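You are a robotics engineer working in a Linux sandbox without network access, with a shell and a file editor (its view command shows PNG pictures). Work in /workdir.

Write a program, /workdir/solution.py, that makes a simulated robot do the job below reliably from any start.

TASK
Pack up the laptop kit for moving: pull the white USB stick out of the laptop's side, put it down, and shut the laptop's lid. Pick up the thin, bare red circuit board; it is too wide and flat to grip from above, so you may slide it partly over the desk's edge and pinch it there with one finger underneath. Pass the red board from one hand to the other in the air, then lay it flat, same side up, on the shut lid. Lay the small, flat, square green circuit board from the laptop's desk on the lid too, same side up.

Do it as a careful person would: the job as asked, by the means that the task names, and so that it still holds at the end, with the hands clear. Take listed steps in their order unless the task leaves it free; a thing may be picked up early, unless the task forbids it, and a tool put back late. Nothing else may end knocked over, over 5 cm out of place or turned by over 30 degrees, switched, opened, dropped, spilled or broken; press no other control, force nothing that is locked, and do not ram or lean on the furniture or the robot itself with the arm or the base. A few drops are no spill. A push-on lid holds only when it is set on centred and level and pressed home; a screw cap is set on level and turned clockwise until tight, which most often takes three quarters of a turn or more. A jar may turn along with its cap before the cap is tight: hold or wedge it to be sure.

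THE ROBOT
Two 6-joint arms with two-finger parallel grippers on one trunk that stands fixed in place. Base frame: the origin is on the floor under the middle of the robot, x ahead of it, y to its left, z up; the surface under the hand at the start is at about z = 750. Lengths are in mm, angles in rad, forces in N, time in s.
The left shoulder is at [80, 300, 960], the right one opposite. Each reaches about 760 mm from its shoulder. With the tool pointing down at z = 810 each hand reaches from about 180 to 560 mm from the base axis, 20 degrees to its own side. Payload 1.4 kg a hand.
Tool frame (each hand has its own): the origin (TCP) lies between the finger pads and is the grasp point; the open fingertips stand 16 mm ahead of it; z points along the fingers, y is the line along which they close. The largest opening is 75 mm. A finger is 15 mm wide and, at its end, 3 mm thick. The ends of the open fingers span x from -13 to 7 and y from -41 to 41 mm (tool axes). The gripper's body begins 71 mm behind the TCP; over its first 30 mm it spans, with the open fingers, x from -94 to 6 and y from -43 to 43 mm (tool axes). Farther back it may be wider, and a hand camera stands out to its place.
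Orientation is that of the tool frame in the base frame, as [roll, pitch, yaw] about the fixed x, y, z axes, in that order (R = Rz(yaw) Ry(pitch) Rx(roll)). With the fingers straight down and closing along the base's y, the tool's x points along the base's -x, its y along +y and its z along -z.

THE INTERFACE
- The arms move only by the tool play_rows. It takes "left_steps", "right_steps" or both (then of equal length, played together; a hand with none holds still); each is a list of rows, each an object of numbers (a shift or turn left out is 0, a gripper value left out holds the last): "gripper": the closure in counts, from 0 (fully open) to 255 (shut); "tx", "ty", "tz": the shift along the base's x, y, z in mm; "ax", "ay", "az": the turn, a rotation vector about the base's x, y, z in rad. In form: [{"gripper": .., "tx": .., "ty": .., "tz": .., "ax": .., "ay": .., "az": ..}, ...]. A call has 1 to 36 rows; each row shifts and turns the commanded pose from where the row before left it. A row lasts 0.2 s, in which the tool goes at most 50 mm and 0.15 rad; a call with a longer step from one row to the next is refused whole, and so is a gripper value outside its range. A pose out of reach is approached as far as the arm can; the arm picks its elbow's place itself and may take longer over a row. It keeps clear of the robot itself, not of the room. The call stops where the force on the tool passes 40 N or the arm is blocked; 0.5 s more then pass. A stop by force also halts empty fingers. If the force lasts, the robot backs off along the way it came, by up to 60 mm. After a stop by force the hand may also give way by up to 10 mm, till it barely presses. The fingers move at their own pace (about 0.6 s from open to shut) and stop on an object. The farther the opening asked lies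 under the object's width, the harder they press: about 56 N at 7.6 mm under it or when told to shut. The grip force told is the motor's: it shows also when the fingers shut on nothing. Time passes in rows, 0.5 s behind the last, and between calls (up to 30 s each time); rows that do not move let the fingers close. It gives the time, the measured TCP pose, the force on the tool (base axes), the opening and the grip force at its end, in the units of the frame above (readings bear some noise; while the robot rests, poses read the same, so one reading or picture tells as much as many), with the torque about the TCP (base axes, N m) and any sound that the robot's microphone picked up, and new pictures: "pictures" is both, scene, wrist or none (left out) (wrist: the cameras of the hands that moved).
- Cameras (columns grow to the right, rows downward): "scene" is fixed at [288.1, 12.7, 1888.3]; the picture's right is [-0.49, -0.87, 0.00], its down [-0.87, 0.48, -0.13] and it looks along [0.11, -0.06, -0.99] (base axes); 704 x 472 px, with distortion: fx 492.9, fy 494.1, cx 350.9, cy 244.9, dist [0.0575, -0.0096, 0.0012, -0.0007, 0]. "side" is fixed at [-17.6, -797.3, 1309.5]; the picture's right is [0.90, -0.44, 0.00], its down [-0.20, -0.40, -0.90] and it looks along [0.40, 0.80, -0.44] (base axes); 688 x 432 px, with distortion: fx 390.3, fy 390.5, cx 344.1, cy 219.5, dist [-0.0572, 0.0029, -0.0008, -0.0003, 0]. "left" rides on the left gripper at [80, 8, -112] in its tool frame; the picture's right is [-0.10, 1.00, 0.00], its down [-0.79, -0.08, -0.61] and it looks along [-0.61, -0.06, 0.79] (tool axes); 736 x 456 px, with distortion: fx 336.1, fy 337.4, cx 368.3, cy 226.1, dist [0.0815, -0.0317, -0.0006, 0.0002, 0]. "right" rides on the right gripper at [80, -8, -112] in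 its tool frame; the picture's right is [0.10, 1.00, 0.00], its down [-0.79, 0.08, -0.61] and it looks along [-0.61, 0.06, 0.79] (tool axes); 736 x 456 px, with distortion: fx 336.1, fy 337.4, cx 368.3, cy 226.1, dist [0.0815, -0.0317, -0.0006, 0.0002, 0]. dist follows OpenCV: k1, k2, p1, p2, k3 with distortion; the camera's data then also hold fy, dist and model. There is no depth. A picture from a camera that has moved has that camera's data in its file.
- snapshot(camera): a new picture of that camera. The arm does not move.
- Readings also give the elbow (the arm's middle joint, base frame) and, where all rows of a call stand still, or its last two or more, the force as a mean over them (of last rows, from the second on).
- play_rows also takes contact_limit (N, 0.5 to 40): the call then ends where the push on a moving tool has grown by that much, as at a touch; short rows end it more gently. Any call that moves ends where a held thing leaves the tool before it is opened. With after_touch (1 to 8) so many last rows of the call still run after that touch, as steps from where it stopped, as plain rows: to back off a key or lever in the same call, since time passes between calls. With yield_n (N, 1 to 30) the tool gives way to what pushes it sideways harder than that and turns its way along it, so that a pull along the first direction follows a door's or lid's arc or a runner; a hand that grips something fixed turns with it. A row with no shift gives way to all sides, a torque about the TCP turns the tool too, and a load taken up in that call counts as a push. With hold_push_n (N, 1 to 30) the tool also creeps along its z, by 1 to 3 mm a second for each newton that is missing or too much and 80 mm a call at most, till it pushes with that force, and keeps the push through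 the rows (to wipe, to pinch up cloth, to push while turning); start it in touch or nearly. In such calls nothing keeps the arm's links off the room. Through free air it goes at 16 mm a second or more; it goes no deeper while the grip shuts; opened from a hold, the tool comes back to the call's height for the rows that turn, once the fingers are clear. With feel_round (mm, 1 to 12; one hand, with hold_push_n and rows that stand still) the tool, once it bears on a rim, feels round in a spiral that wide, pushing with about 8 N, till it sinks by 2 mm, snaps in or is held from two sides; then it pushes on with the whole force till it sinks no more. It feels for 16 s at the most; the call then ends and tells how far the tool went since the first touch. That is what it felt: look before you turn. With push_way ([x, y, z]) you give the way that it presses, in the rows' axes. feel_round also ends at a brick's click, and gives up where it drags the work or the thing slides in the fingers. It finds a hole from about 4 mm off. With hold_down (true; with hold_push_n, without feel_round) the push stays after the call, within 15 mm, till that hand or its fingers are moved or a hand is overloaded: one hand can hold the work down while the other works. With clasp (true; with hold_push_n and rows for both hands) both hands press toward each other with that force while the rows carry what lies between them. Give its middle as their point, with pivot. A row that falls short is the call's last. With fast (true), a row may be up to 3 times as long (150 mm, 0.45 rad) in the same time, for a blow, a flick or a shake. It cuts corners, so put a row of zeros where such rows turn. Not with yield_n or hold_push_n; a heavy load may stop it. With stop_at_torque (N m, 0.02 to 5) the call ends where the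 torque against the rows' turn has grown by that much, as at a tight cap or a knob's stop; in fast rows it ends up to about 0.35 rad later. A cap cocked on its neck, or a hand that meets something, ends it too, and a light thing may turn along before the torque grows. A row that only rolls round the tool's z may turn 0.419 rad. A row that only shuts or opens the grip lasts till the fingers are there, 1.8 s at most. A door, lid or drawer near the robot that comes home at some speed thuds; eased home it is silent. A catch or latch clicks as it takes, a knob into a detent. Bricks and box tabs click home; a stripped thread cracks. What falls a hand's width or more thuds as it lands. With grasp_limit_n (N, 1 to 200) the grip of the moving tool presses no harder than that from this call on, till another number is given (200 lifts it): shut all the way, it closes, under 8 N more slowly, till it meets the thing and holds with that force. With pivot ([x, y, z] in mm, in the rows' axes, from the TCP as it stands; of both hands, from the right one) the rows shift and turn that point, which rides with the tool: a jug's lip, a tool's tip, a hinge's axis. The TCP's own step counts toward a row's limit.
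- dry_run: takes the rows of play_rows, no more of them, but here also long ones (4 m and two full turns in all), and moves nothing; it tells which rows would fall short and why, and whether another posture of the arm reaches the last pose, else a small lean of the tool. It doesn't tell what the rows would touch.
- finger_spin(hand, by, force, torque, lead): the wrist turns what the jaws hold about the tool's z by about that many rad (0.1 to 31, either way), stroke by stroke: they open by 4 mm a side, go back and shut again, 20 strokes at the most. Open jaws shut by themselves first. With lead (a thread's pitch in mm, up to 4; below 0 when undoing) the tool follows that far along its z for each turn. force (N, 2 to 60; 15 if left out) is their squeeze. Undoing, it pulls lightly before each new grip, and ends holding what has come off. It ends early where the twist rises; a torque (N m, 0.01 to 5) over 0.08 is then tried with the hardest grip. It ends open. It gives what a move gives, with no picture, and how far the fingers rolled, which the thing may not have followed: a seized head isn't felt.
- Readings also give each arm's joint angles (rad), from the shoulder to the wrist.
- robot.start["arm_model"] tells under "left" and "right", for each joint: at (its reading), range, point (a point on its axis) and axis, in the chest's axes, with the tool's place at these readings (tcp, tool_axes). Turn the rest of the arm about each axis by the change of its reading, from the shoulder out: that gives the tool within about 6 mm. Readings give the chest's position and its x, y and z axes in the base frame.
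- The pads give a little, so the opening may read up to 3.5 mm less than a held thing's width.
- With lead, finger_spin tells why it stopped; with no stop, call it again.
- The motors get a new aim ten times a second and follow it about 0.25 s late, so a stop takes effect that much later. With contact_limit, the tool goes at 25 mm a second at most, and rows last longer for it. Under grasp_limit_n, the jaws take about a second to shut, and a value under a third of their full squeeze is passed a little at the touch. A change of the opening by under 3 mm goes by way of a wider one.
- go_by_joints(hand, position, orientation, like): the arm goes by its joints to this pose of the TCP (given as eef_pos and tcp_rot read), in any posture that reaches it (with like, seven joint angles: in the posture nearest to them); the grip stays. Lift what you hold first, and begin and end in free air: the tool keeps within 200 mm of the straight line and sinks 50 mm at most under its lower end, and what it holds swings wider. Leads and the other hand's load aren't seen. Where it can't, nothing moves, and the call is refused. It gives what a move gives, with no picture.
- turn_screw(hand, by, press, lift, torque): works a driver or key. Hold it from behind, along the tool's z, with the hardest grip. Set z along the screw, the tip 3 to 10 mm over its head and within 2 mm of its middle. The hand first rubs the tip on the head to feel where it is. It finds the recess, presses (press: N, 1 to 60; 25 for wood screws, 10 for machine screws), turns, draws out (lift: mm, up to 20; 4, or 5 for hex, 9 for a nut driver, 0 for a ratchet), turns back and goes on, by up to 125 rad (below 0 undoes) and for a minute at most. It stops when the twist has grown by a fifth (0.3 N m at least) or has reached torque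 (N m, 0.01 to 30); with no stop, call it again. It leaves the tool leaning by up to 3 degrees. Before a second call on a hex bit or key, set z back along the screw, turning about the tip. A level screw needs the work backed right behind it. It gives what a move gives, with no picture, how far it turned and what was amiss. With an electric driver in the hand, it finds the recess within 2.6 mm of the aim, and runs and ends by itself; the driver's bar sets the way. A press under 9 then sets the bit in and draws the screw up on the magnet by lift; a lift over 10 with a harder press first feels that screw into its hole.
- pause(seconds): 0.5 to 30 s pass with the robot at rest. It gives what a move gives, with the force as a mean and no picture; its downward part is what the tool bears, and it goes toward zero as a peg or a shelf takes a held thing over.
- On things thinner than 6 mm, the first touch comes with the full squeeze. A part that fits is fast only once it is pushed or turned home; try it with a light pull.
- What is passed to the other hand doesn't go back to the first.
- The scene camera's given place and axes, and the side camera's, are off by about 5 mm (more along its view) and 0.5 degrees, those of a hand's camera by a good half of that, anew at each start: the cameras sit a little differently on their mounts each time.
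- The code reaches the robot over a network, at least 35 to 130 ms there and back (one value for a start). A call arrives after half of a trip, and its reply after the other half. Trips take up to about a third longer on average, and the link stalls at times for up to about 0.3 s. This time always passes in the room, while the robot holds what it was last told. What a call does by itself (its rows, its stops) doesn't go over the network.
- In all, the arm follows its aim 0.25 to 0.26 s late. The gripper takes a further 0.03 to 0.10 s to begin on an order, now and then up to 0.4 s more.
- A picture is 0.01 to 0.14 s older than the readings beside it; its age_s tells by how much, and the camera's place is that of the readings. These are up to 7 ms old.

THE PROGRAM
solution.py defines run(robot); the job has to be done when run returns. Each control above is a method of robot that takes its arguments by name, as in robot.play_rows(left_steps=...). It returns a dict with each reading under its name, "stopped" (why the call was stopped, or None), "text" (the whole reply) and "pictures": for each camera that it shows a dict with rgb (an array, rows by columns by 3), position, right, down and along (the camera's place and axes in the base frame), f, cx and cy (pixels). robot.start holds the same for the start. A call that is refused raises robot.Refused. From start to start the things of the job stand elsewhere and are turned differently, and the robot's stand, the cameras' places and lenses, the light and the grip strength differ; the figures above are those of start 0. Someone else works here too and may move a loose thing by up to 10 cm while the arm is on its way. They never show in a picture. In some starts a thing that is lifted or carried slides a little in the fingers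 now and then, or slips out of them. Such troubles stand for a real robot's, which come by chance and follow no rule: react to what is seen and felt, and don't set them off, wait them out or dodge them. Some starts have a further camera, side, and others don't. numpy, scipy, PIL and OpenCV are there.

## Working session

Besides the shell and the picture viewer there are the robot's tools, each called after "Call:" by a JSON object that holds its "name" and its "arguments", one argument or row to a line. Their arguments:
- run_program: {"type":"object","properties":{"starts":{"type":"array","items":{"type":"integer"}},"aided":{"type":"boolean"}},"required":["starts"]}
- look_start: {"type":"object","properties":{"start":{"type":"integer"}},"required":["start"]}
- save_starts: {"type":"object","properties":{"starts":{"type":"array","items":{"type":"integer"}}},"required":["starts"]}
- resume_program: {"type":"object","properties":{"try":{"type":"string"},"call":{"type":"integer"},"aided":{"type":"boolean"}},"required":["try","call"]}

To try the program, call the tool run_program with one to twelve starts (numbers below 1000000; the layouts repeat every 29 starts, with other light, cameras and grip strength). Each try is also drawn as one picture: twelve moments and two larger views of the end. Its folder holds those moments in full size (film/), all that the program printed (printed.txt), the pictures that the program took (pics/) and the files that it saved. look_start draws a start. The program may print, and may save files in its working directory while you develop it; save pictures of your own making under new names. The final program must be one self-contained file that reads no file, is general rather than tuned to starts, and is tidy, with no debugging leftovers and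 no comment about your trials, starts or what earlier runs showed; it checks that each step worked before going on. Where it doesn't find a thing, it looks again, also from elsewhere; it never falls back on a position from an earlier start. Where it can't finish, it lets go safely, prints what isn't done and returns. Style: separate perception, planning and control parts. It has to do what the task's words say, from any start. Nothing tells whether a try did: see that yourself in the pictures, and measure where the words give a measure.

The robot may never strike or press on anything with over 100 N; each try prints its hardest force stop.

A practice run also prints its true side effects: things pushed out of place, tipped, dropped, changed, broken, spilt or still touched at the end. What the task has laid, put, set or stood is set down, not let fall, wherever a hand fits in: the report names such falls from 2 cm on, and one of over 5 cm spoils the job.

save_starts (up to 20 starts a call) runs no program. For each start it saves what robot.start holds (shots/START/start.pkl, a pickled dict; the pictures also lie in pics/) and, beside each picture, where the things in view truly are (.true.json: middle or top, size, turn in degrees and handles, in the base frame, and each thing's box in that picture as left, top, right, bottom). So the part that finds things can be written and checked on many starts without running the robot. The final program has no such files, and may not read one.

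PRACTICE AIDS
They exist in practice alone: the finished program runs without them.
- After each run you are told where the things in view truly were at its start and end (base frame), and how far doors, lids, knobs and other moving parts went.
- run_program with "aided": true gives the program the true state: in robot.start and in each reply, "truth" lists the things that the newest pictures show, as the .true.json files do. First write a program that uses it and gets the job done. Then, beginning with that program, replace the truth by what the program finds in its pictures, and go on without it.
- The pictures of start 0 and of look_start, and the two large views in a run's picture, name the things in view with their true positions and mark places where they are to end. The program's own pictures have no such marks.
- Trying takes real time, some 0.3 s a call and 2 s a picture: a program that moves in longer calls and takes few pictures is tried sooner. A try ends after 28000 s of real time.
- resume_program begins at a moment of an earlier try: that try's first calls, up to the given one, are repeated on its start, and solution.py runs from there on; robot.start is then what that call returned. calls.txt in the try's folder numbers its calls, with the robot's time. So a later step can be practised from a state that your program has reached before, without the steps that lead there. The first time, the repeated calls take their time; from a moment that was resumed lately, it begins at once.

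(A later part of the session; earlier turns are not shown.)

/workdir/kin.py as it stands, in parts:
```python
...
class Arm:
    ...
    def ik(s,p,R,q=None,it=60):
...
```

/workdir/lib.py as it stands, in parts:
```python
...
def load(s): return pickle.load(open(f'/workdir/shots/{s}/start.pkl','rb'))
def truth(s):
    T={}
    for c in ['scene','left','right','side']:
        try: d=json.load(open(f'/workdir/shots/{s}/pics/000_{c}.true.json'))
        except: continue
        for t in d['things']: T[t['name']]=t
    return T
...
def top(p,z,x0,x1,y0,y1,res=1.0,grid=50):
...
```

Call:
{"name": "run_program", "arguments": {
  "starts": [0],
  "aided": true
}}

```text
start 0: the program ran to its end; ended at 39 s after 47 calls; force stops 0; side effects: none; picture: runs/003_start0/film.png
truly, at the start (base frame, mm): white usb stick middle [486.0, 249.0, 761.0], turned 3.0 degrees; laptop lid middle [661.0, 48.0, 890.0], turned to 109.0 degrees (shut 0.0, open 109.0); bare circuit board middle [373.0, -271.0, 753.0], turned -64.0 degrees; laptop middle [494.0, 27.0, 761.0], turned 3.0 degrees; control board middle [359.0, -404.0, 755.0], turned 150.0 degrees; mouse receiver middle [448.0, 228.0, 761.0], turned 3.0 degrees; phone lead middle [383.0, 391.0, 758.0]; programmer lead middle [540.0, -266.0, 753.0]; laptop charging plug middle [571.0, 234.0, 761.0], turned 3.0 degrees; upload key middle [574.0, 201.0, 773.0], slid to -0.0 (shut 0.0, open 1.0); phone lead plug middle [549.0, 475.0, 843.0], turned -28.0 degrees; mouse middle [590.0, -385.0, 769.0], turned 0.0 degrees; phone charger middle [549.0, 475.0, 806.0], turned -28.0 degrees; phone lead connector middle [625.0, 298.0, 753.0], turned -59.0 degrees; mouse wheel middle [621.0, -385.0,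 773.0], turned to 0.0 degrees (shut 0.0, open 360.0); plain power strip middle [592.0, 451.0, 764.0], turned -28.0 degrees
truly, at the end (base frame, mm): white usb stick middle [486.0, 249.0, 761.0], turned 3.0 degrees; laptop lid middle [661.0, 48.0, 890.0], turned to 109.0 degrees (shut 0.0, open 109.0); bare circuit board middle [373.0, -271.0, 753.0], turned -64.0 degrees; laptop middle [494.0, 27.0, 761.0], turned 3.0 degrees; control board middle [359.0, -404.0, 755.0], turned 150.0 degrees; mouse receiver middle [448.0, 228.0, 761.0], turned 3.0 degrees; phone lead middle [383.0, 391.0, 758.0]; laptop charging plug middle [571.0, 234.0, 761.0], turned 3.0 degrees; upload key middle [574.0, 201.0, 773.0], slid to -0.0 (shut 0.0, open 1.0); phone lead plug middle [549.0, 475.0, 843.0], turned -28.0 degrees; phone charger middle [549.0, 475.0, 806.0], turned -28.0 degrees; programmer lead middle [540.0, -266.0, 753.0]; phone lead connector middle [625.0, 298.0, 753.0], turned -59.0 degrees; plain power strip middle [592.0, 451.0, 764.0], turned -28.0 degrees; laptop charging lead middle [671.0, 336.0, 770.0]; laptop power key middle [593.0, -114.0, 773.0], slid to -0.0 (shut 0.0, open 1.0)
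truly, parts that move: laptop lid turns from 0 (shut) to 109 (open) degrees: 109 at the start, 109 to 109 on the way, 109 at the end; upload key slides from 0 (shut) to 1 (open) mm: -0 at the start, -0 to -0 on the way, -0 at the end; mouse wheel turns from 0 (shut) to 360 (open) degrees: 0 at the start, 0 to 0 on the way, 0 at the end; laptop power key slides from 0 (shut) to 1 (open) mm: -0 at the start, -0 to -0 on the way, -0 at the end
0]], 'top_z': 878.0}, {'name': 'laptop charging plug', 'centre': [571.0, 234.0, 761.0], 'size': [34.0, 11.0, 22.0], 'yaw': 3.0, 'tilt': 90, 'foot_top_z': [755.0, 766.0]}, {'name': 'upload key', 'centre': [574.0, 201.0, 773.0], 'handles': [[574.0, 201.0, 774.0]], 'moves': 'slides', 'axis': [0.0, 0.0, -1.0], 'now': -0.0, 'shut_open': [0.0, 1.0]}, {'name': 'phone lead plug', 'centre': [549.0, 475.0, 843.0], 'size': [14.0, 7.0, 18.0], 'yaw': -28.0, 'tilt': 0, 'foot_top_z': [834.0, 852.0]}, {'name': 'phone charger', 'centre': [549.0, 475.0, 806.0], 'size': [34.0, 24.0, 55.0], 'yaw': -28.0, 'tilt': 0, 'foot_top_z': [778.0, 833.0]}, {'name': 'programmer lead', 'centre': [540.0, -266.0, 753.0], 'corners': [[471.0, -166.0, 761.0], [473.0, -187.0, 757.0], [569.0, -330.0, 752.0], [624.0, -251.0, 756.0]], 'top_z': 761.0}, {'name': 'phone lead connector', 'centre': [625.0, 298.0, 753.0], 'size': [22.0, 11.0, 6.0], 'yaw': -59.0, 'tilt': 0, 'foot_top_z': [750.0, 756.0]}, {'name': 'plain power strip', 'centre': [592.0, 451.0, 764.0], 'size': [255.0, 62.0, 28.0], 'yaw': -28.0, 'tilt': 0, 'foot_top_z': [750.0, 778.0]}, {'name': 'laptop charging lead', 'centre': [671.0, 336.0, 770.0], 'corners': [[688.0, 381.0, 782.0], [588.0, 240.0, 761.0], [596.0, 241.0, 761.0], [718.0, 364.0, 772.0]], 'top_z': 786.0}, {'name': 'laptop power key', 'centre': [593.0, -114.0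, 773.0], 'handles': [[593.0, -114.0, 774.0]], 'moves': 'slides', 'axis': [0.0, 0.0, -1.0], 'now': -0.0, 'shut_open': [0.0, 1.0]}], 'pictures': {}}
g64 34.3 None [381.1, -249.4, 947.9] [3.136, -0.011, -3.138] [3.0, 0.3, 0.9] [-0.01, 0.01, 0.01] 55.8 [0.136, 0.386, 0.0, 1.492, 1.274, 1.564, 0.133]
0.1
g128 35.3 None [381.1, -249.3, 947.9] [3.136, -0.011, -3.138] [2.7, 0.6, 0.8] [0.01, -0.01, 0.0] 36.8 [0.136, 0.386, 0.0, 1.492, 1.274, 1.564, 0.133]
0.0
g192 36.3 None [381.1, -249.3, 947.9] [3.136, -0.011, -3.138] [3.1, 0.0, 0.5] [0.06, -0.02, -0.02] 19.1 [0.136, 0.386, 0.0, 1.492, 1.274, 1.564, 0.133]
0.1
g230 37.3 None [381.0, -249.3, 947.9] [3.136, -0.011, -3.138] [3.8, 0.5, 0.6] [0.01, 0.04, 0.02] 7.9 [0.136, 0.386, 0.0, 1.492, 1.274, 1.564, 0.133]
0.2
g255 38.1 None [381.0, -249.3, 947.9] [3.136, -0.011, -3.138] [2.8, 1.1, -0.1] [0.07, -0.03, 0.02] 0.0 [0.136, 0.384, 0.0, 1.492, 1.274, 1.564, 0.133]
42.9
g0 39.3 None [381.0, -249.3, 947.9] [3.136, -0.011, -3.138] [2.5, 0.6, 0.0] [0.0, 0.02, -0.01] 74.8 [0.136, 0.384, 0.0, 1.494, 1.274, 1.564, 0.133]
0.1
dict_keys(['stopped', 'text', 'taken', 'truth', 'pictures']) taken
```

```bash
cd /workdir; ls -R runs/003_start0 | head -50; cut -c1-420 runs/003_start0/printed.txt; head -20 runs/003_start0/calls.txt | cut -c1-200
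```

```text
runs/003_start0:
calls.txt
film
film.png
pics
printed.txt
solution.py

runs/003_start0/film:
00_0s.png
01_5s.png
02_11s.png
03_11s.png
04_16s.png
05_22s.png
06_27s.png
07_33s.png
08_39s.png
09_39s.png
10_39s.png
11_39s.png

runs/003_start0/pics:
000_left.json
000_left.png
000_right.json
000_right.png
000_scene.json
000_scene.png
000_side.json
000_side.png
047_right.json
047_right.png
048_right.json
048_right.png
049_right.json
049_right.png
050_right.json
050_right.png
051_right.json
051_right.png
052_right.json
052_right.png
054_scene.json
054_scene.png
['Refused', 'start']
start 0.0 None [397.1, -301.9, 884.5] [-3.14, 0.0, 3.142] [0.2, -0.6, -0.3] [0.02, -0.02, 0.02] 75.1 [-0.005, 0.466, 0.0, 1.63, 1.045, 1.573, -0.005]
up100 1.4 None [397.3, -302.2, 978.0] [-3.14, -0.016, 3.142] [-2.8, -0.7, -3.3] [0.0, -0.06, 0.02] 75.1 [-0.005, 0.445, 0.0, 1.29, 1.422, 1.573, -0.005]
clock: 1.4
left_eef_pos: [396.9, 302.5, 885.1]
left_tcp_rot: [3.138, 0.0, 3.14]
left_force: [-0.1, 0.4, -0.6]
left_wrist_torque: [0.0, 0.0, -0.03]
left_finger_gap: 75.2
left_gripper_force: 0.0
left_joint angles: [-0.003, 0.466, 0.0, 1.628, 1.047, 1.574, -0.005]
left_elbow: [199.5, 298.2, 1195.7]
right_eef_pos: [397.3, -302.2, 978.0]
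right_tcp_rot: [-3.14, -0.016, 3.142]
right_force: [-2.8, -0.7, -3.3]
right_wrist_torque: [0.0, -0.06, 0.02]
right_finger_gap: 75.1
right_gripper_force: 0.1
right_joint angles: [-0.005, 0.445, 0.0, 1.29, 1.422, 1.573, -0.005]
right_elbow: [195.5, -300.0, 1198.6]
right joints allow a turn about the tool's z of: [2.094, -2.094]
chest position: [-0.0, -0.2, 960.1]
chest axes: [[1.0, 0.0, 0.0], [0.0, 1.0, 0.0], [0.0, 0.0, 1.0]]
dict_keys(['stopped', 'text', 'clock', 'left_eef_pos', 'left_tcp_rot', 'left_force', 'left_wrist_torque', 'left_finger_gap', 'left_gripper_force', 'left_joint angles', 'left_elbow', 'right_eef_pos', 'right_tcp_rot', 'right_force', 'right_wrist_torque', 'right_finger_gap', 'right_gripper_force', 'right_joint angles', 'right_elbow', "right joints allow a turn about the tool's z of", 'chest position', 'chest axes', 'tru
zero 2.2 None [397.5, -302.4, 978.1] [-3.14, -0.016, 3.142] [0.4, 0.1, -1.9] [0.0, -0.04, -0.01] 75.1 [-0.005, 0.445, 0.0, 1.288, 1.422, 1.573, -0.005]
zero 3.0 None [397.6, -302.4, 978.2] [-3.14, -0.014, 3.142] [-0.5, 0.3, -2.5] [0.01, -0.04, -0.04] 75.1 [-0.005, 0.445, 0.0, 1.288, 1.422, 1.573, -0.005]
zero 3.8 None [397.6, -302.4, 978.2] [-3.14, -0.014, 3.142] [-1.3, -0.1, -2.0] [-0.03, -0.03, -0.03] 75.1 [-0.005, 0.445, 0.0, 1.288, 1.422, 1.573, -0.005]
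x-2 4.5 None [397.5, -302.8, 979.8] [-3.14, -0.01, 3.14] [3.7, 0.3, -0.6] [-0.02, -0.06, 0.02] 75.1 [-0.007, 0.44, 0.0, 1.288, 1.422, 1.573, -0.005]
x-2 5.3 None [395.3, -302.4, 981.4] [-3.14, -0.007, 3.142] [4.0, -0.7, 1.3] [-0.02, 0.0, -0.03] 75.1 [-0.005, 0.428, 0.0, 1.3, 1.421, 1.573, -0.005]
x-2 6.1 None [392.5, -302.7, 981.9] [-3.14, -0.009, 3.14] [4.9, -0.6, 1.8] [0.0, 0.0, 0.01] 75.1 [-0.007, 0.419, 0.0, 1.311, 1.421, 1.573, -0.005]
x-2 6.9 None [391.3, -302.6, 982.4] [-3.14, -0.009, 3.142] [4.5, -0.1, 0.7] [0.01, 0.01, 0.03] 75.1 [-0.005, 0.414, 0.0, 1.316, 1.421, 1.573, -0.005]
x-2 7.7 None [389.7, -302.1, 981.8] [-3.14, -0.009, 3.142] [6.3, -0.2, 2.4] [-0.02, 0.02, -0.01] 75.1 [-0.005, 0.407, 0.0, 1.328, 1.417, 1.573, -0.005]
y+2 8.5 None [388.8, -301.6, 982.5] [-3.14, -0.009, -3.14] [3.8, -0.1, 0.6] [0.01, -0.02, -0.01] 75.1 [-0.003, 0.403, 0.0, 1.332, 1.417, 1.573, -0.003]
y+2 9.3 None [388.7, -299.4, 981.8] [-3.14, -0.009, -3.14] [5.2, -0.6, 1.8] [-0.02, 0.06, 0.06] 75.1 [0.002, 0.403, 0.0, 1.333, 1.415, 1.573, 0.0]
y+2 10.0 None [387.7, -297.2, 981.8] [-3.14, -0.009, -3.138] [5.3, -0.5, 1.4] [0.02, 0.0, 0.08] 75.1 [0.009, 0.398, 0.0, 1.34, 1.412, 1.573, 0.005]
y+2 10.8 None [387.6, -295.8, 981.5] [-3.14, -0.01, -3.138] [-0.6, -0.9, -0.8] [0.02, 0.0, 0.08] 75.1 [0.012, 0.4, 0.0, 1.339, 1.414, 1.573, 0.009]
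y+2 11.6 None [387.7, -293.5, 981.8] [-3.14, -0.01, -3.138] [-0.4, -0.9, -0.7] [-0.01, 0.0, 0.06] 75.1 [0.017, 0.4, 0.0, 1.339, 1.414, 1.573, 0.016]
z-2 12.4 None [388.1, -293.0, 980.8] [-3.14, -0.007, -3.14] [5.1, 0.1, 1.4] [-0.01, 0.03, 0.03] 75.1 [0.019, 0.398, 0.0, 1.342, 1.408, 1.573, 0.017]
z-2 13.2 None [387.8, -293.4, 978.9] [-3.14, -0.009, -3.14] [4.5, 0.1, 2.2] [0.03, 0.08, 0.04] 75.1 [0.019, 0.398, 0.0, 1.353, 1.401, 1.573, 0.017]
z-2 14.0 None [387.8, -292.9, 977.8] [-3.14, -0.01, -3.14] [4.3, -1.1, 1.2] [0.0, 0.04, 0.01] 75.1 [0.019, 0.398, 0.0, 1.356, 1.396, 1.573, 0.017]
z-2 14.8 None [387.8, -292.9, 975.8] [-3.14, -0.01, -3.14] [4.7, -1.0, 1.4] [0.0, 0.01, 0.06] 75.1 [0.021, 0.398, 0.0, 1.365, 1.389, 1.573, 0.017]
z-2 15.6 None [387.2, -292.7, 973.0] [-3.14, -0.009, -3.14] [6.2, 0.3, 0.8] [0.01, 0.05, 0.03] 75.1 [0.021, 0.394, 0.0, 1.379, 1.377, 1.573, 0.019]
z+2 16.3 None [387.1, -293.0, 973.1] [-3.14, -0.01, -3.14] [4.0, -0.7, 1.0] [-0.01, 0.03, 0.01] 75.1 [0.019, 0.394, 0.0, 1.379, 1.377, 1.573, 0.019]
z+2 17.1 None [386.1, -292.8, 973.5] [-3.14, -0.014, -3.14] [0.2, -0.6, -2.1] [0.02, -0.01, 0.04] 75.1 [0.021, 0.394, 0.0, 1.379, 1.382, 1.573, 0.019]
z+2 17.9 None [385.6, -292.9, 973.8] [-3.14, -0.016, -3.14] [0.2, -0.5, -1.9] [0.02, -0.04, 0.01] 75.1 [0.021, 0.394, 0.0, 1.377, 1.386, 1.573, 0.019]
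z+2 18.7 None [384.6, -292.9, 975.6] [-3.14, -0.018, -3.14] [0.8, -0.5, -2.4] [0.01, -0.02, 0.02] 75.1 [0.021, 0.393, 0.0, 1.374, 1.393, 1.573, 0.019]
z+2 19.5 None [385.2, -292.9, 978.4] [-3.14, -0.016, -3.14] [-0.7, 0.5, -2.0] [-0.02, -0.03, 0.04] 75.1 [0.019, 0.393, 0.0, 1.363, 1.401, 1.573, 0.019]
az 20.3 None [385.4, -292.6, 978.4] [-3.14, -0.014, -3.131] [0.5, -1.2, -1.8] [0.02, 0.02, -0.04] 75.1 [0.021, 0.393, 0.0, 1.363, 1.4, 1.573, 0.01]
az 21.1 None [386.5, -293.4, 982.2] [-3.14, -0.009, -3.112] [2.8, -0.9, 0.7] [-0.01, -0.02, -0.04] 75.1 [0.021, 0.393, 0.0, 1.347, 1.41, 1.573, -0.007]
az 21.9 None [387.4, -293.7, 982.1] [-3.14, -0.005, -3.089] [4.5, 0.2, 0.7] [-0.01, -0.01, -0.09] 75.1 [0.024, 0.393, 0.0, 1.347, 1.407, 1.573, -0.028]
az 22.6 None [386.2, -293.8, 982.0] [-3.14, -0.009, -3.068] [5.4, -0.3, 0.9] [-0.03, 0.05, -0.06] 75.1 [0.026, 0.393, 0.0, 1.347, 1.412, 1.573, -0.047]
ay 23.4 None [385.3, -293.7, 984.2] [-3.14, -0.016, -3.065] [-3.1, -0.5, -1.9] [-0.03, 0.01, -0.03] 75.1 [0.028, 0.396, 0.0, 1.333, 1.428, 1.573, -0.049]
ay 24.2 None [385.4, -293.3, 985.6] [-3.141, -0.035, -3.063] [-6.6, -0.1, -2.5] [-0.05, -0.06, -0.04] 75.1 [0.028, 0.415, 0.0, 1.306, 1.456, 1.573, -0.051]
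ay 25.0 None [385.0, -293.4, 985.4] [-3.141, -0.054, -3.067] [-6.8, 0.0, -2.4] [0.01, 0.06, -0.02] 75.1 [0.028, 0.433, 0.0, 1.286, 1.477, 1.574, -0.047]
ay 25.8 None [386.2, -292.9, 985.7] [3.14, -0.075, -3.063] [-0.1, -0.3, -1.1] [0.0, -0.02, -0.01] 75.1 [0.03, 0.461, 0.0, 1.251, 1.506, 1.574, -0.049]
ax 26.6 None [385.9, -291.0, 985.6] [3.121, -0.075, -3.061] [-0.8, 0.4, 0.0] [0.01, -0.03, 0.05] 75.1 [0.026, 0.461, 0.0, 1.25, 1.508, 1.553, -0.054]
ax 27.4 None [386.2, -291.8, 985.5] [3.105, -0.073, -3.063] [-6.7, 0.5, -3.1] [-0.08, -0.04, -0.06] 75.1 [0.017, 0.461, 0.0, 1.25, 1.506, 1.538, -0.063]
ax 28.1 None [386.1, -291.6, 985.5] [3.079, -0.073, -3.06] [-2.5, 0.7, -0.2] [-0.05, -0.01, -0.04] 75.1 [0.007, 0.461, 0.0, 1.25, 1.508, 1.515, -0.075]
ax 28.9 None [386.2, -292.0, 985.6] [3.066, -0.071, -3.061] [-1.7, 0.2, -0.3] [-0.06, 0.01, -0.07] 75.1 [0.0, 0.461, 0.0, 1.25, 1.508, 1.501, -0.08]
gbj 29.9 None [381.4, -249.3, 948.1] [3.136, -0.009, -3.136] [6.8, 0.1, 2.6] [0.03, 0.06, 0.05] 75.1 [0.136, 0.384, 0.0, 1.492, 1.272, 1.566, 0.131]
clock: 29.9
left_eef_pos: [397.0, 302.6, 885.2]
left_tcp_rot: [3.138, 0.0, 3.14]
left_force: [0.9, -0.1, 0.6]
left_wrist_torque: [-0.02, 0.0, -0.01]
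left_finger_gap: 75.2
left_gripper_force: 0.0
left_joint angles: [-0.005, 0.466, 0.0, 1.628, 1.047, 1.574, -0.005]
left_elbow: [199.5, 298.2, 1195.7]
right_eef_pos: [381.4, -249.3, 948.1]
right_tcp_rot: [3.136, -0.009, -3.136]
right_force: [6.8, 0.1, 2.6]
right_wrist_torque: [0.03, 0.06, 0.05]
right_finger_gap: 75.1
right_gripper_force: 0.1
right_joint angles: [0.136, 0.384, 0.0, 1.492, 1.272, 1.566, 0.131]
right_elbow: [178.3, -284.3, 1203.9]
chest position: [-0.0, -0.2, 960.1]
chest axes: [[1.0, 0.0, 0.0], [0.0, 1.0, 0.0], [0.0, 0.0, 1.0]]
zero 30.7 None [381.2, -249.2, 947.9] [3.136, -0.011, -3.136] [4.5, 0.5, 1.4] [0.03, 0.02, 0.05] 75.1 [0.136, 0.386, 0.0, 1.492, 1.274, 1.564, 0.131]
pause 33.2 None [381.1, -249.2, 947.9] [3.136, -0.011, -3.136] [5.0, 1.3, 1.7] [0.03, 0.03, 0.06] 75.1 [0.136, 0.386, 0.0, 1.492, 1.274, 1.564, 0.131]
clock: 33.2
left_eef_pos: [396.9, 302.5, 885.1]
left_tcp_rot: [3.138, 0.0, 3.14]
left_force: [0.2, 0.9, 1.0]
left_mean force: [-0.08, 0.14, -0.03]
left_wrist_torque: [0.0, 0.0, 0.03]
left_finger_gap: 75.2
left_gripper_force: 0.0
left_joint angles: [-0.003, 0.466, 0.0, 1.628, 1.047, 1.574, -0.005]
left_elbow: [199.5, 298.2, 1195.7]
right_eef_pos: [381.1, -249.2, 947.9]
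right_tcp_rot: [3.136, -0.011, -3.136]
right_force: [5.0, 1.3, 1.7]
right_mean force: [4.66, 0.73, 1.34]
right_wrist_torque: [0.03, 0.03, 0.06]
right_finger_gap: 75.1
right_gripper_force: 0.0
right_joint angles: [0.136, 0.386, 0.0, 1.492, 1.274, 1.564, 0.131]
right_elbow: [178.3, -284.3, 1203.9]
chest position: [-0.0, -0.2, 960.1]
chest axes: [[1.0, 0.0, 0.0], [0.0, 1.0, 0.0], [0.0, 0.0, 1.0]]
{'stopped': None, 'text': "right hand would fall short: row 2, 3 (row 2: the arm would meet the robot's body; short by 114.0 mm and 0.0 rad; no clear posture reaches the last pose from here; it does with the tool turned by [-0.192, 0.105, 0.157] rad about the base axes)", 'right hand would fall short': "row 2, 3 (row 2: the arm would meet the robot's body; short by 114.0 mm and 0.0 rad; no clear posture reaches the l
g64 34.3 None [381.1, -249.4, 947.9] [3.136, -0.011, -3.138] [3.0, 0.3, 0.9] [-0.01, 0.01, 0.01] 55.8 [0.136, 0.386, 0.0, 1.492, 1.274, 1.564, 0.133]
0.1
g128 35.3 None [381.1, -249.3, 947.9] [3.136, -0.011, -3.138] [2.7, 0.6, 0.8] [0.01, -0.01, 0.0] 36.8 [0.136, 0.386, 0.0, 1.492, 1.274, 1.564, 0.133]
0.0
g192 36.3 None [381.1, -249.3, 947.9] [3.136, -0.011, -3.138] [3.1, 0.0, 0.5] [0.06, -0.02, -0.02] 19.1 [0.136, 0.386, 0.0, 1.492, 1.274, 1.564, 0.133]
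0.1
g230 37.3 None [381.0, -249.3, 947.9] [3.136, -0.011, -3.138] [3.8, 0.5, 0.6] [0.01, 0.04, 0.02] 7.9 [0.136, 0.386, 0.0, 1.492, 1.274, 1.564, 0.133]
0.2
g255 38.1 None [381.0, -249.3, 947.9] [3.136, -0.011, -3.138] [2.8, 1.1, -0.1] [0.07, -0.03, 0.02] 0.0 [0.136, 0.384, 0.0, 1.492, 1.274, 1.564, 0.133]
42.9
g0 39.3 None [381.0, -249.3, 947.9] [3.136, -0.011, -3.138] [2.5, 0.6, 0.0] [0.0, 0.02, -0.01] 74.8 [0.136, 0.384, 0.0, 1.494, 1.274, 1.564, 0.133]
0.1
dict_keys(['stopped', 'text', 'taken', 'truth', 'pictures']) taken
1 1.4 s play_rows
2 2.2 s play_rows
3 3.0 s play_rows
4 3.8 s play_rows
5 4.5 s play_rows
6 5.3 s play_rows
7 6.1 s play_rows
8 6.9 s play_rows
9 7.7 s play_rows
10 8.5 s play_rows
11 9.3 s play_rows
12 10.0 s play_rows
13 10.8 s play_rows
14 11.6 s play_rows
15 12.4 s play_rows
16 13.2 s play_rows
17 14.0 s play_rows
18 14.8 s play_rows
19 15.6 s play_rows
20 16.3 s play_rows
```

```bash
cd /workdir; cat > t1.py <<'E'
from lib import *; from kin import *
acc=0;n=0;L=[]
for s in range(40):
    st=load(s);T=truth(s);c=np.array(T['laptop']['centre'])
    dx,dy=c[0]-494,c[1]-27
    im=top(st['pictures']['scene'],772,340+dx,680+dx,-200+dy,300+dy,0.5,0)
    L.append(im.astype(np.float32))
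ref=cv2.cvtColor(L[1],cv2.COLOR_BGR2GRAY)
m=np.zeros(ref.shape,np.uint8);m[180:520,140:930]=1
Ws=[]
for im in L:
    g=cv2.cvtColor(im,cv2.COLOR_BGR2GRAY)
    r=cv2.matchTemplate(g,ref[180:520,140:930],cv2.TM_CCOEFF_NORMED);_,v,_,loc=cv2.minMaxLoc(r)
    W=np.float32([[1,0,loc[0]],[0,1,loc[1]]])
    try: cc,W=cv2.findTransformECC(ref[180:520,140:930],g,W,cv2.MOTION_AFFINE,(3,100,1e-6),None,5)
    except Exception as e: cc=0
    Ws.append((cc,W))
good=[i for i,(cc,W) in enumerate(Ws) if cc>0.85]
print(len(good))
Wm=np.mean([Ws[i][1] for i in good],0);print(Wm,np.std([Ws[i][1] for i in good],0))
out=[]
for i in good:
    A=np.vstack([Ws[i][1],[0,0,1]])@np.linalg.inv(np.vstack([Wm,[0,0,1]]))
    out.append(cv2.warpAffine(L[i],A[:2],(ref.shape[1],ref.shape[0]),flags=cv2.INTER_CUBIC|cv2.WARP_INVERSE_MAP))
med=np.median(out,0);cv2.imwrite('v/tmpl.png',med)
cv2.imwrite('v/a.png',cv2.resize(med,None,fx=1.8,fy=1.8))
st=load(0)
for side in ('left','right'):
    a=Arm(st,side)
    print(a.fk(np.array([0.136, 0.386, 1.492, 1.274, 1.564, 0.131]))[0],Rot.from_matrix(a.fk(np.array([0.136, 0.386, 1.492, 1.274, 1.564, 0.131]))[1]).as_euler('xyz'))
E
python3 t1.py
```

```text
39
[[ 1.0062189e+00  2.1402475e-03  1.3453883e+02]
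 [-2.1975695e-03  1.0098517e+00  1.7637878e+02]] [[6.5723886e-03 6.7562247e-03 1.6629009e+01]
 [5.5257441e-03 5.9764241e-03 1.4394498e+01]]
[380.99727069 249.17872254 947.88113692] [-3.13621726 -0.01133147  3.13671783]
[ 381.02662887 -249.13209424  947.83431947] [ 3.13618486 -0.01117322 -3.13662769][ WARN:0@8.853] global loadsave.cpp:1063 imwrite_ Unsupported depth image for selected encoder is fallbacked to CV_8U.
```

View /workdir/v/a.png

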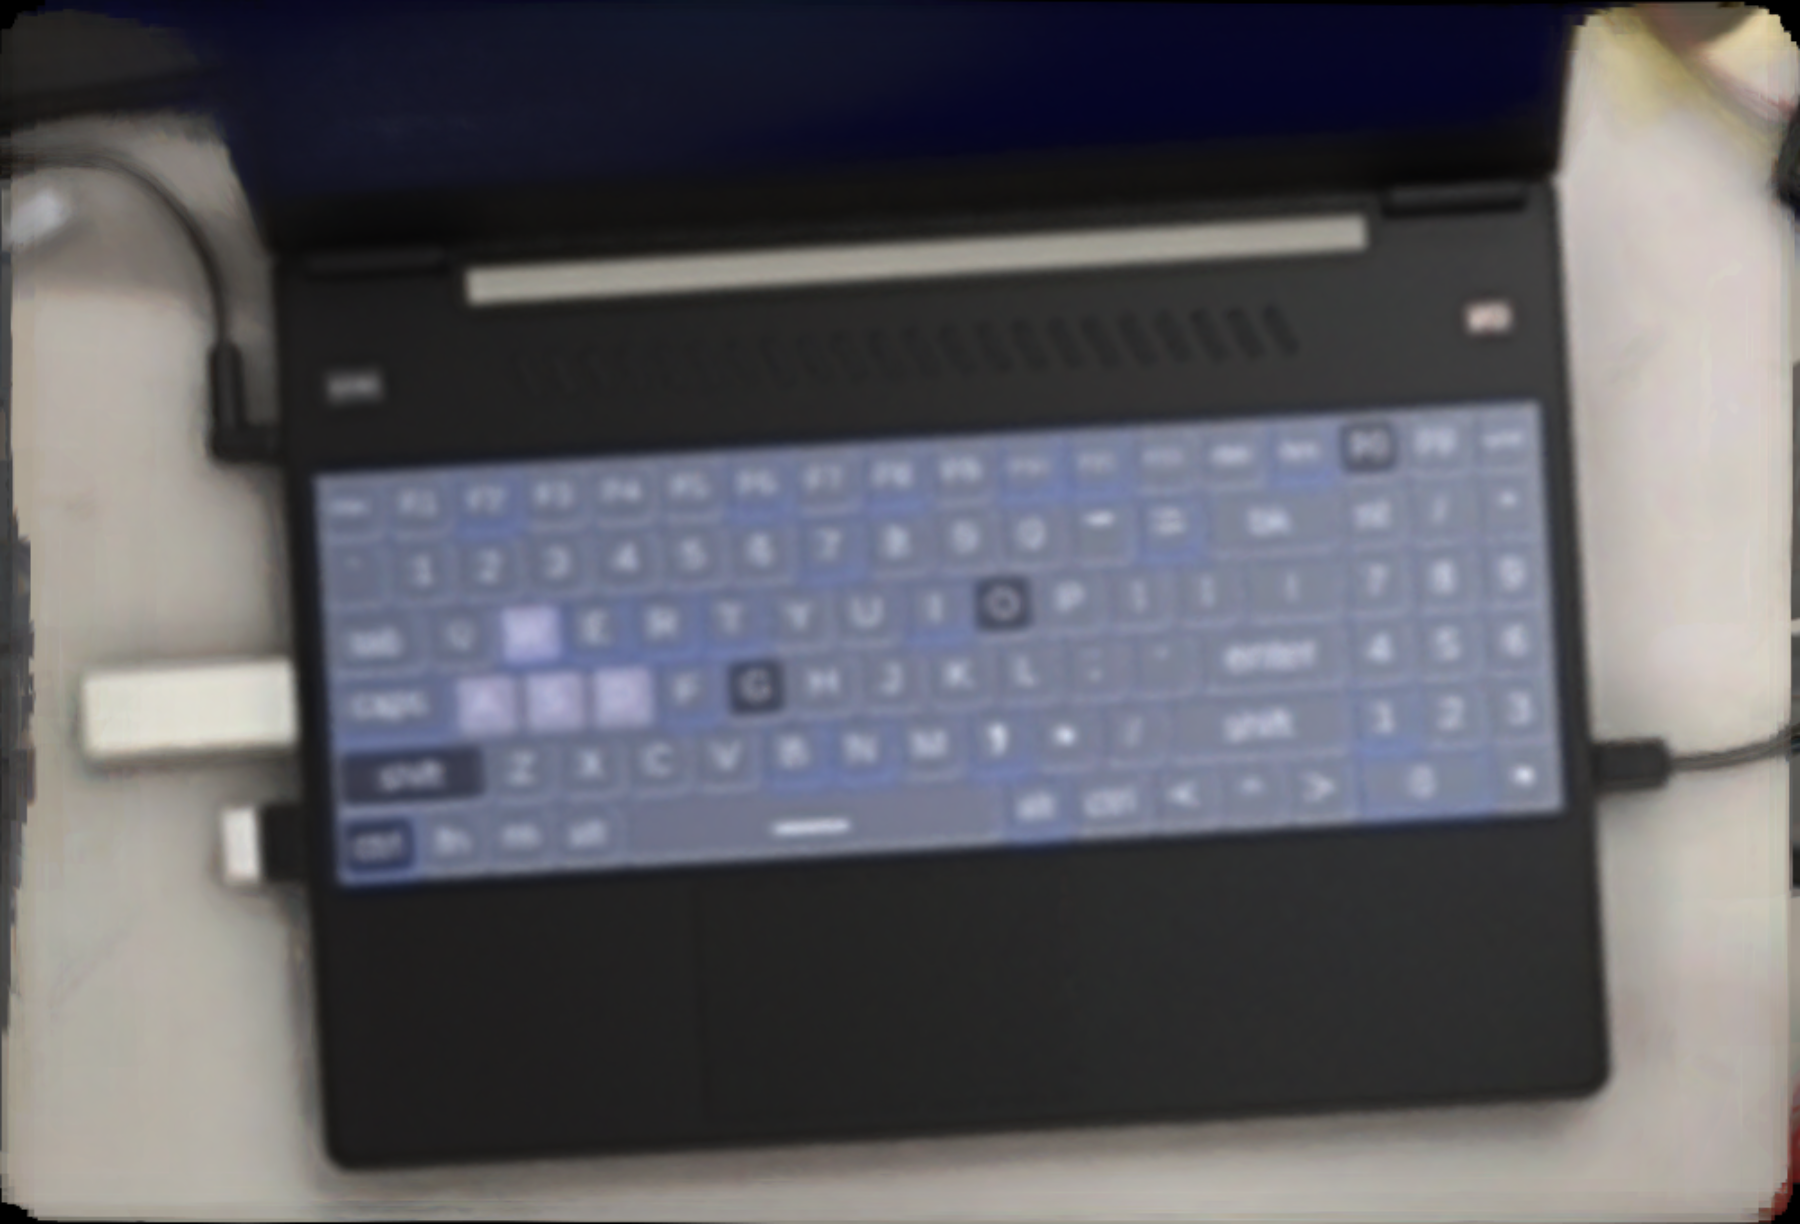

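```bash
cd /workdir; cat kin.py > solution.py; cat >> solution.py <<'E'
import pickle
D=np.diag([-1.,1,-1])
def run(robot):
    T={t['name']:t for t in robot.start['truth']}
    c=np.array(T['laptop']['centre']); log=[]
    rng=np.random.default_rng(5)
    for side,sg in (('left',1),('right',-1)):
        a=Arm(robot.start,side); n=0; q=a.q0
        robot.go_by_joints(hand=side,position=[350,sg*300,950],orientation=[np.pi,0,np.pi])
        while n<24:
            p=np.array([rng.uniform(300,c[0]-30),c[1]+sg*rng.uniform(-30,280),rng.uniform(860,1000)])
            R=Rot.from_rotvec(np.r_[rng.uniform(-.7,.7,2),0]).as_matrix()@Rot.from_rotvec([0,0,rng.uniform(-2,2)]).as_matrix()@D
            cam=p+R@[80,0,-112]; al=R@[-.61,0,.79]; up=R@[.79,0,.61]
            v=c+[10,sg*60,11]-cam; v/=np.linalg.norm(v)
            if v@al<0.8 or v@up<0.0: continue
            qq,e=a.ik(p,R,q)
            if e>0.5 or (qq<a.rng[:,0]+.1).any() or (qq>a.rng[:,1]-.1).any() or cam[0]>c[0]+40 or cam[0]<240 or cam[2]<900 or (p+R@[-94,0,-60])[2]<860: continue
            try: r=robot.go_by_joints(hand=side,position=p.tolist(),orientation=Rot.from_matrix(R).as_euler('xyz').tolist(),like=np.insert(qq,2,0).tolist())
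            except robot.Refused as ex: print(ex); continue
            r=robot.play_rows(**{side+'_steps':[{}]},pictures='wrist'); n+=1; q=qq
            r.pop('truth',None)
            log.append((side,p,R,r)); print(side,r['stopped'],np.round(p),r[side+'_eef_pos'],list(r['pictures']))
        robot.go_by_joints(hand=side,position=[350,sg*380,950],orientation=[np.pi,0,np.pi])
    pickle.dump((robot.start,log),open('cal.pkl','wb'))
E
```

```text
(no output)
```

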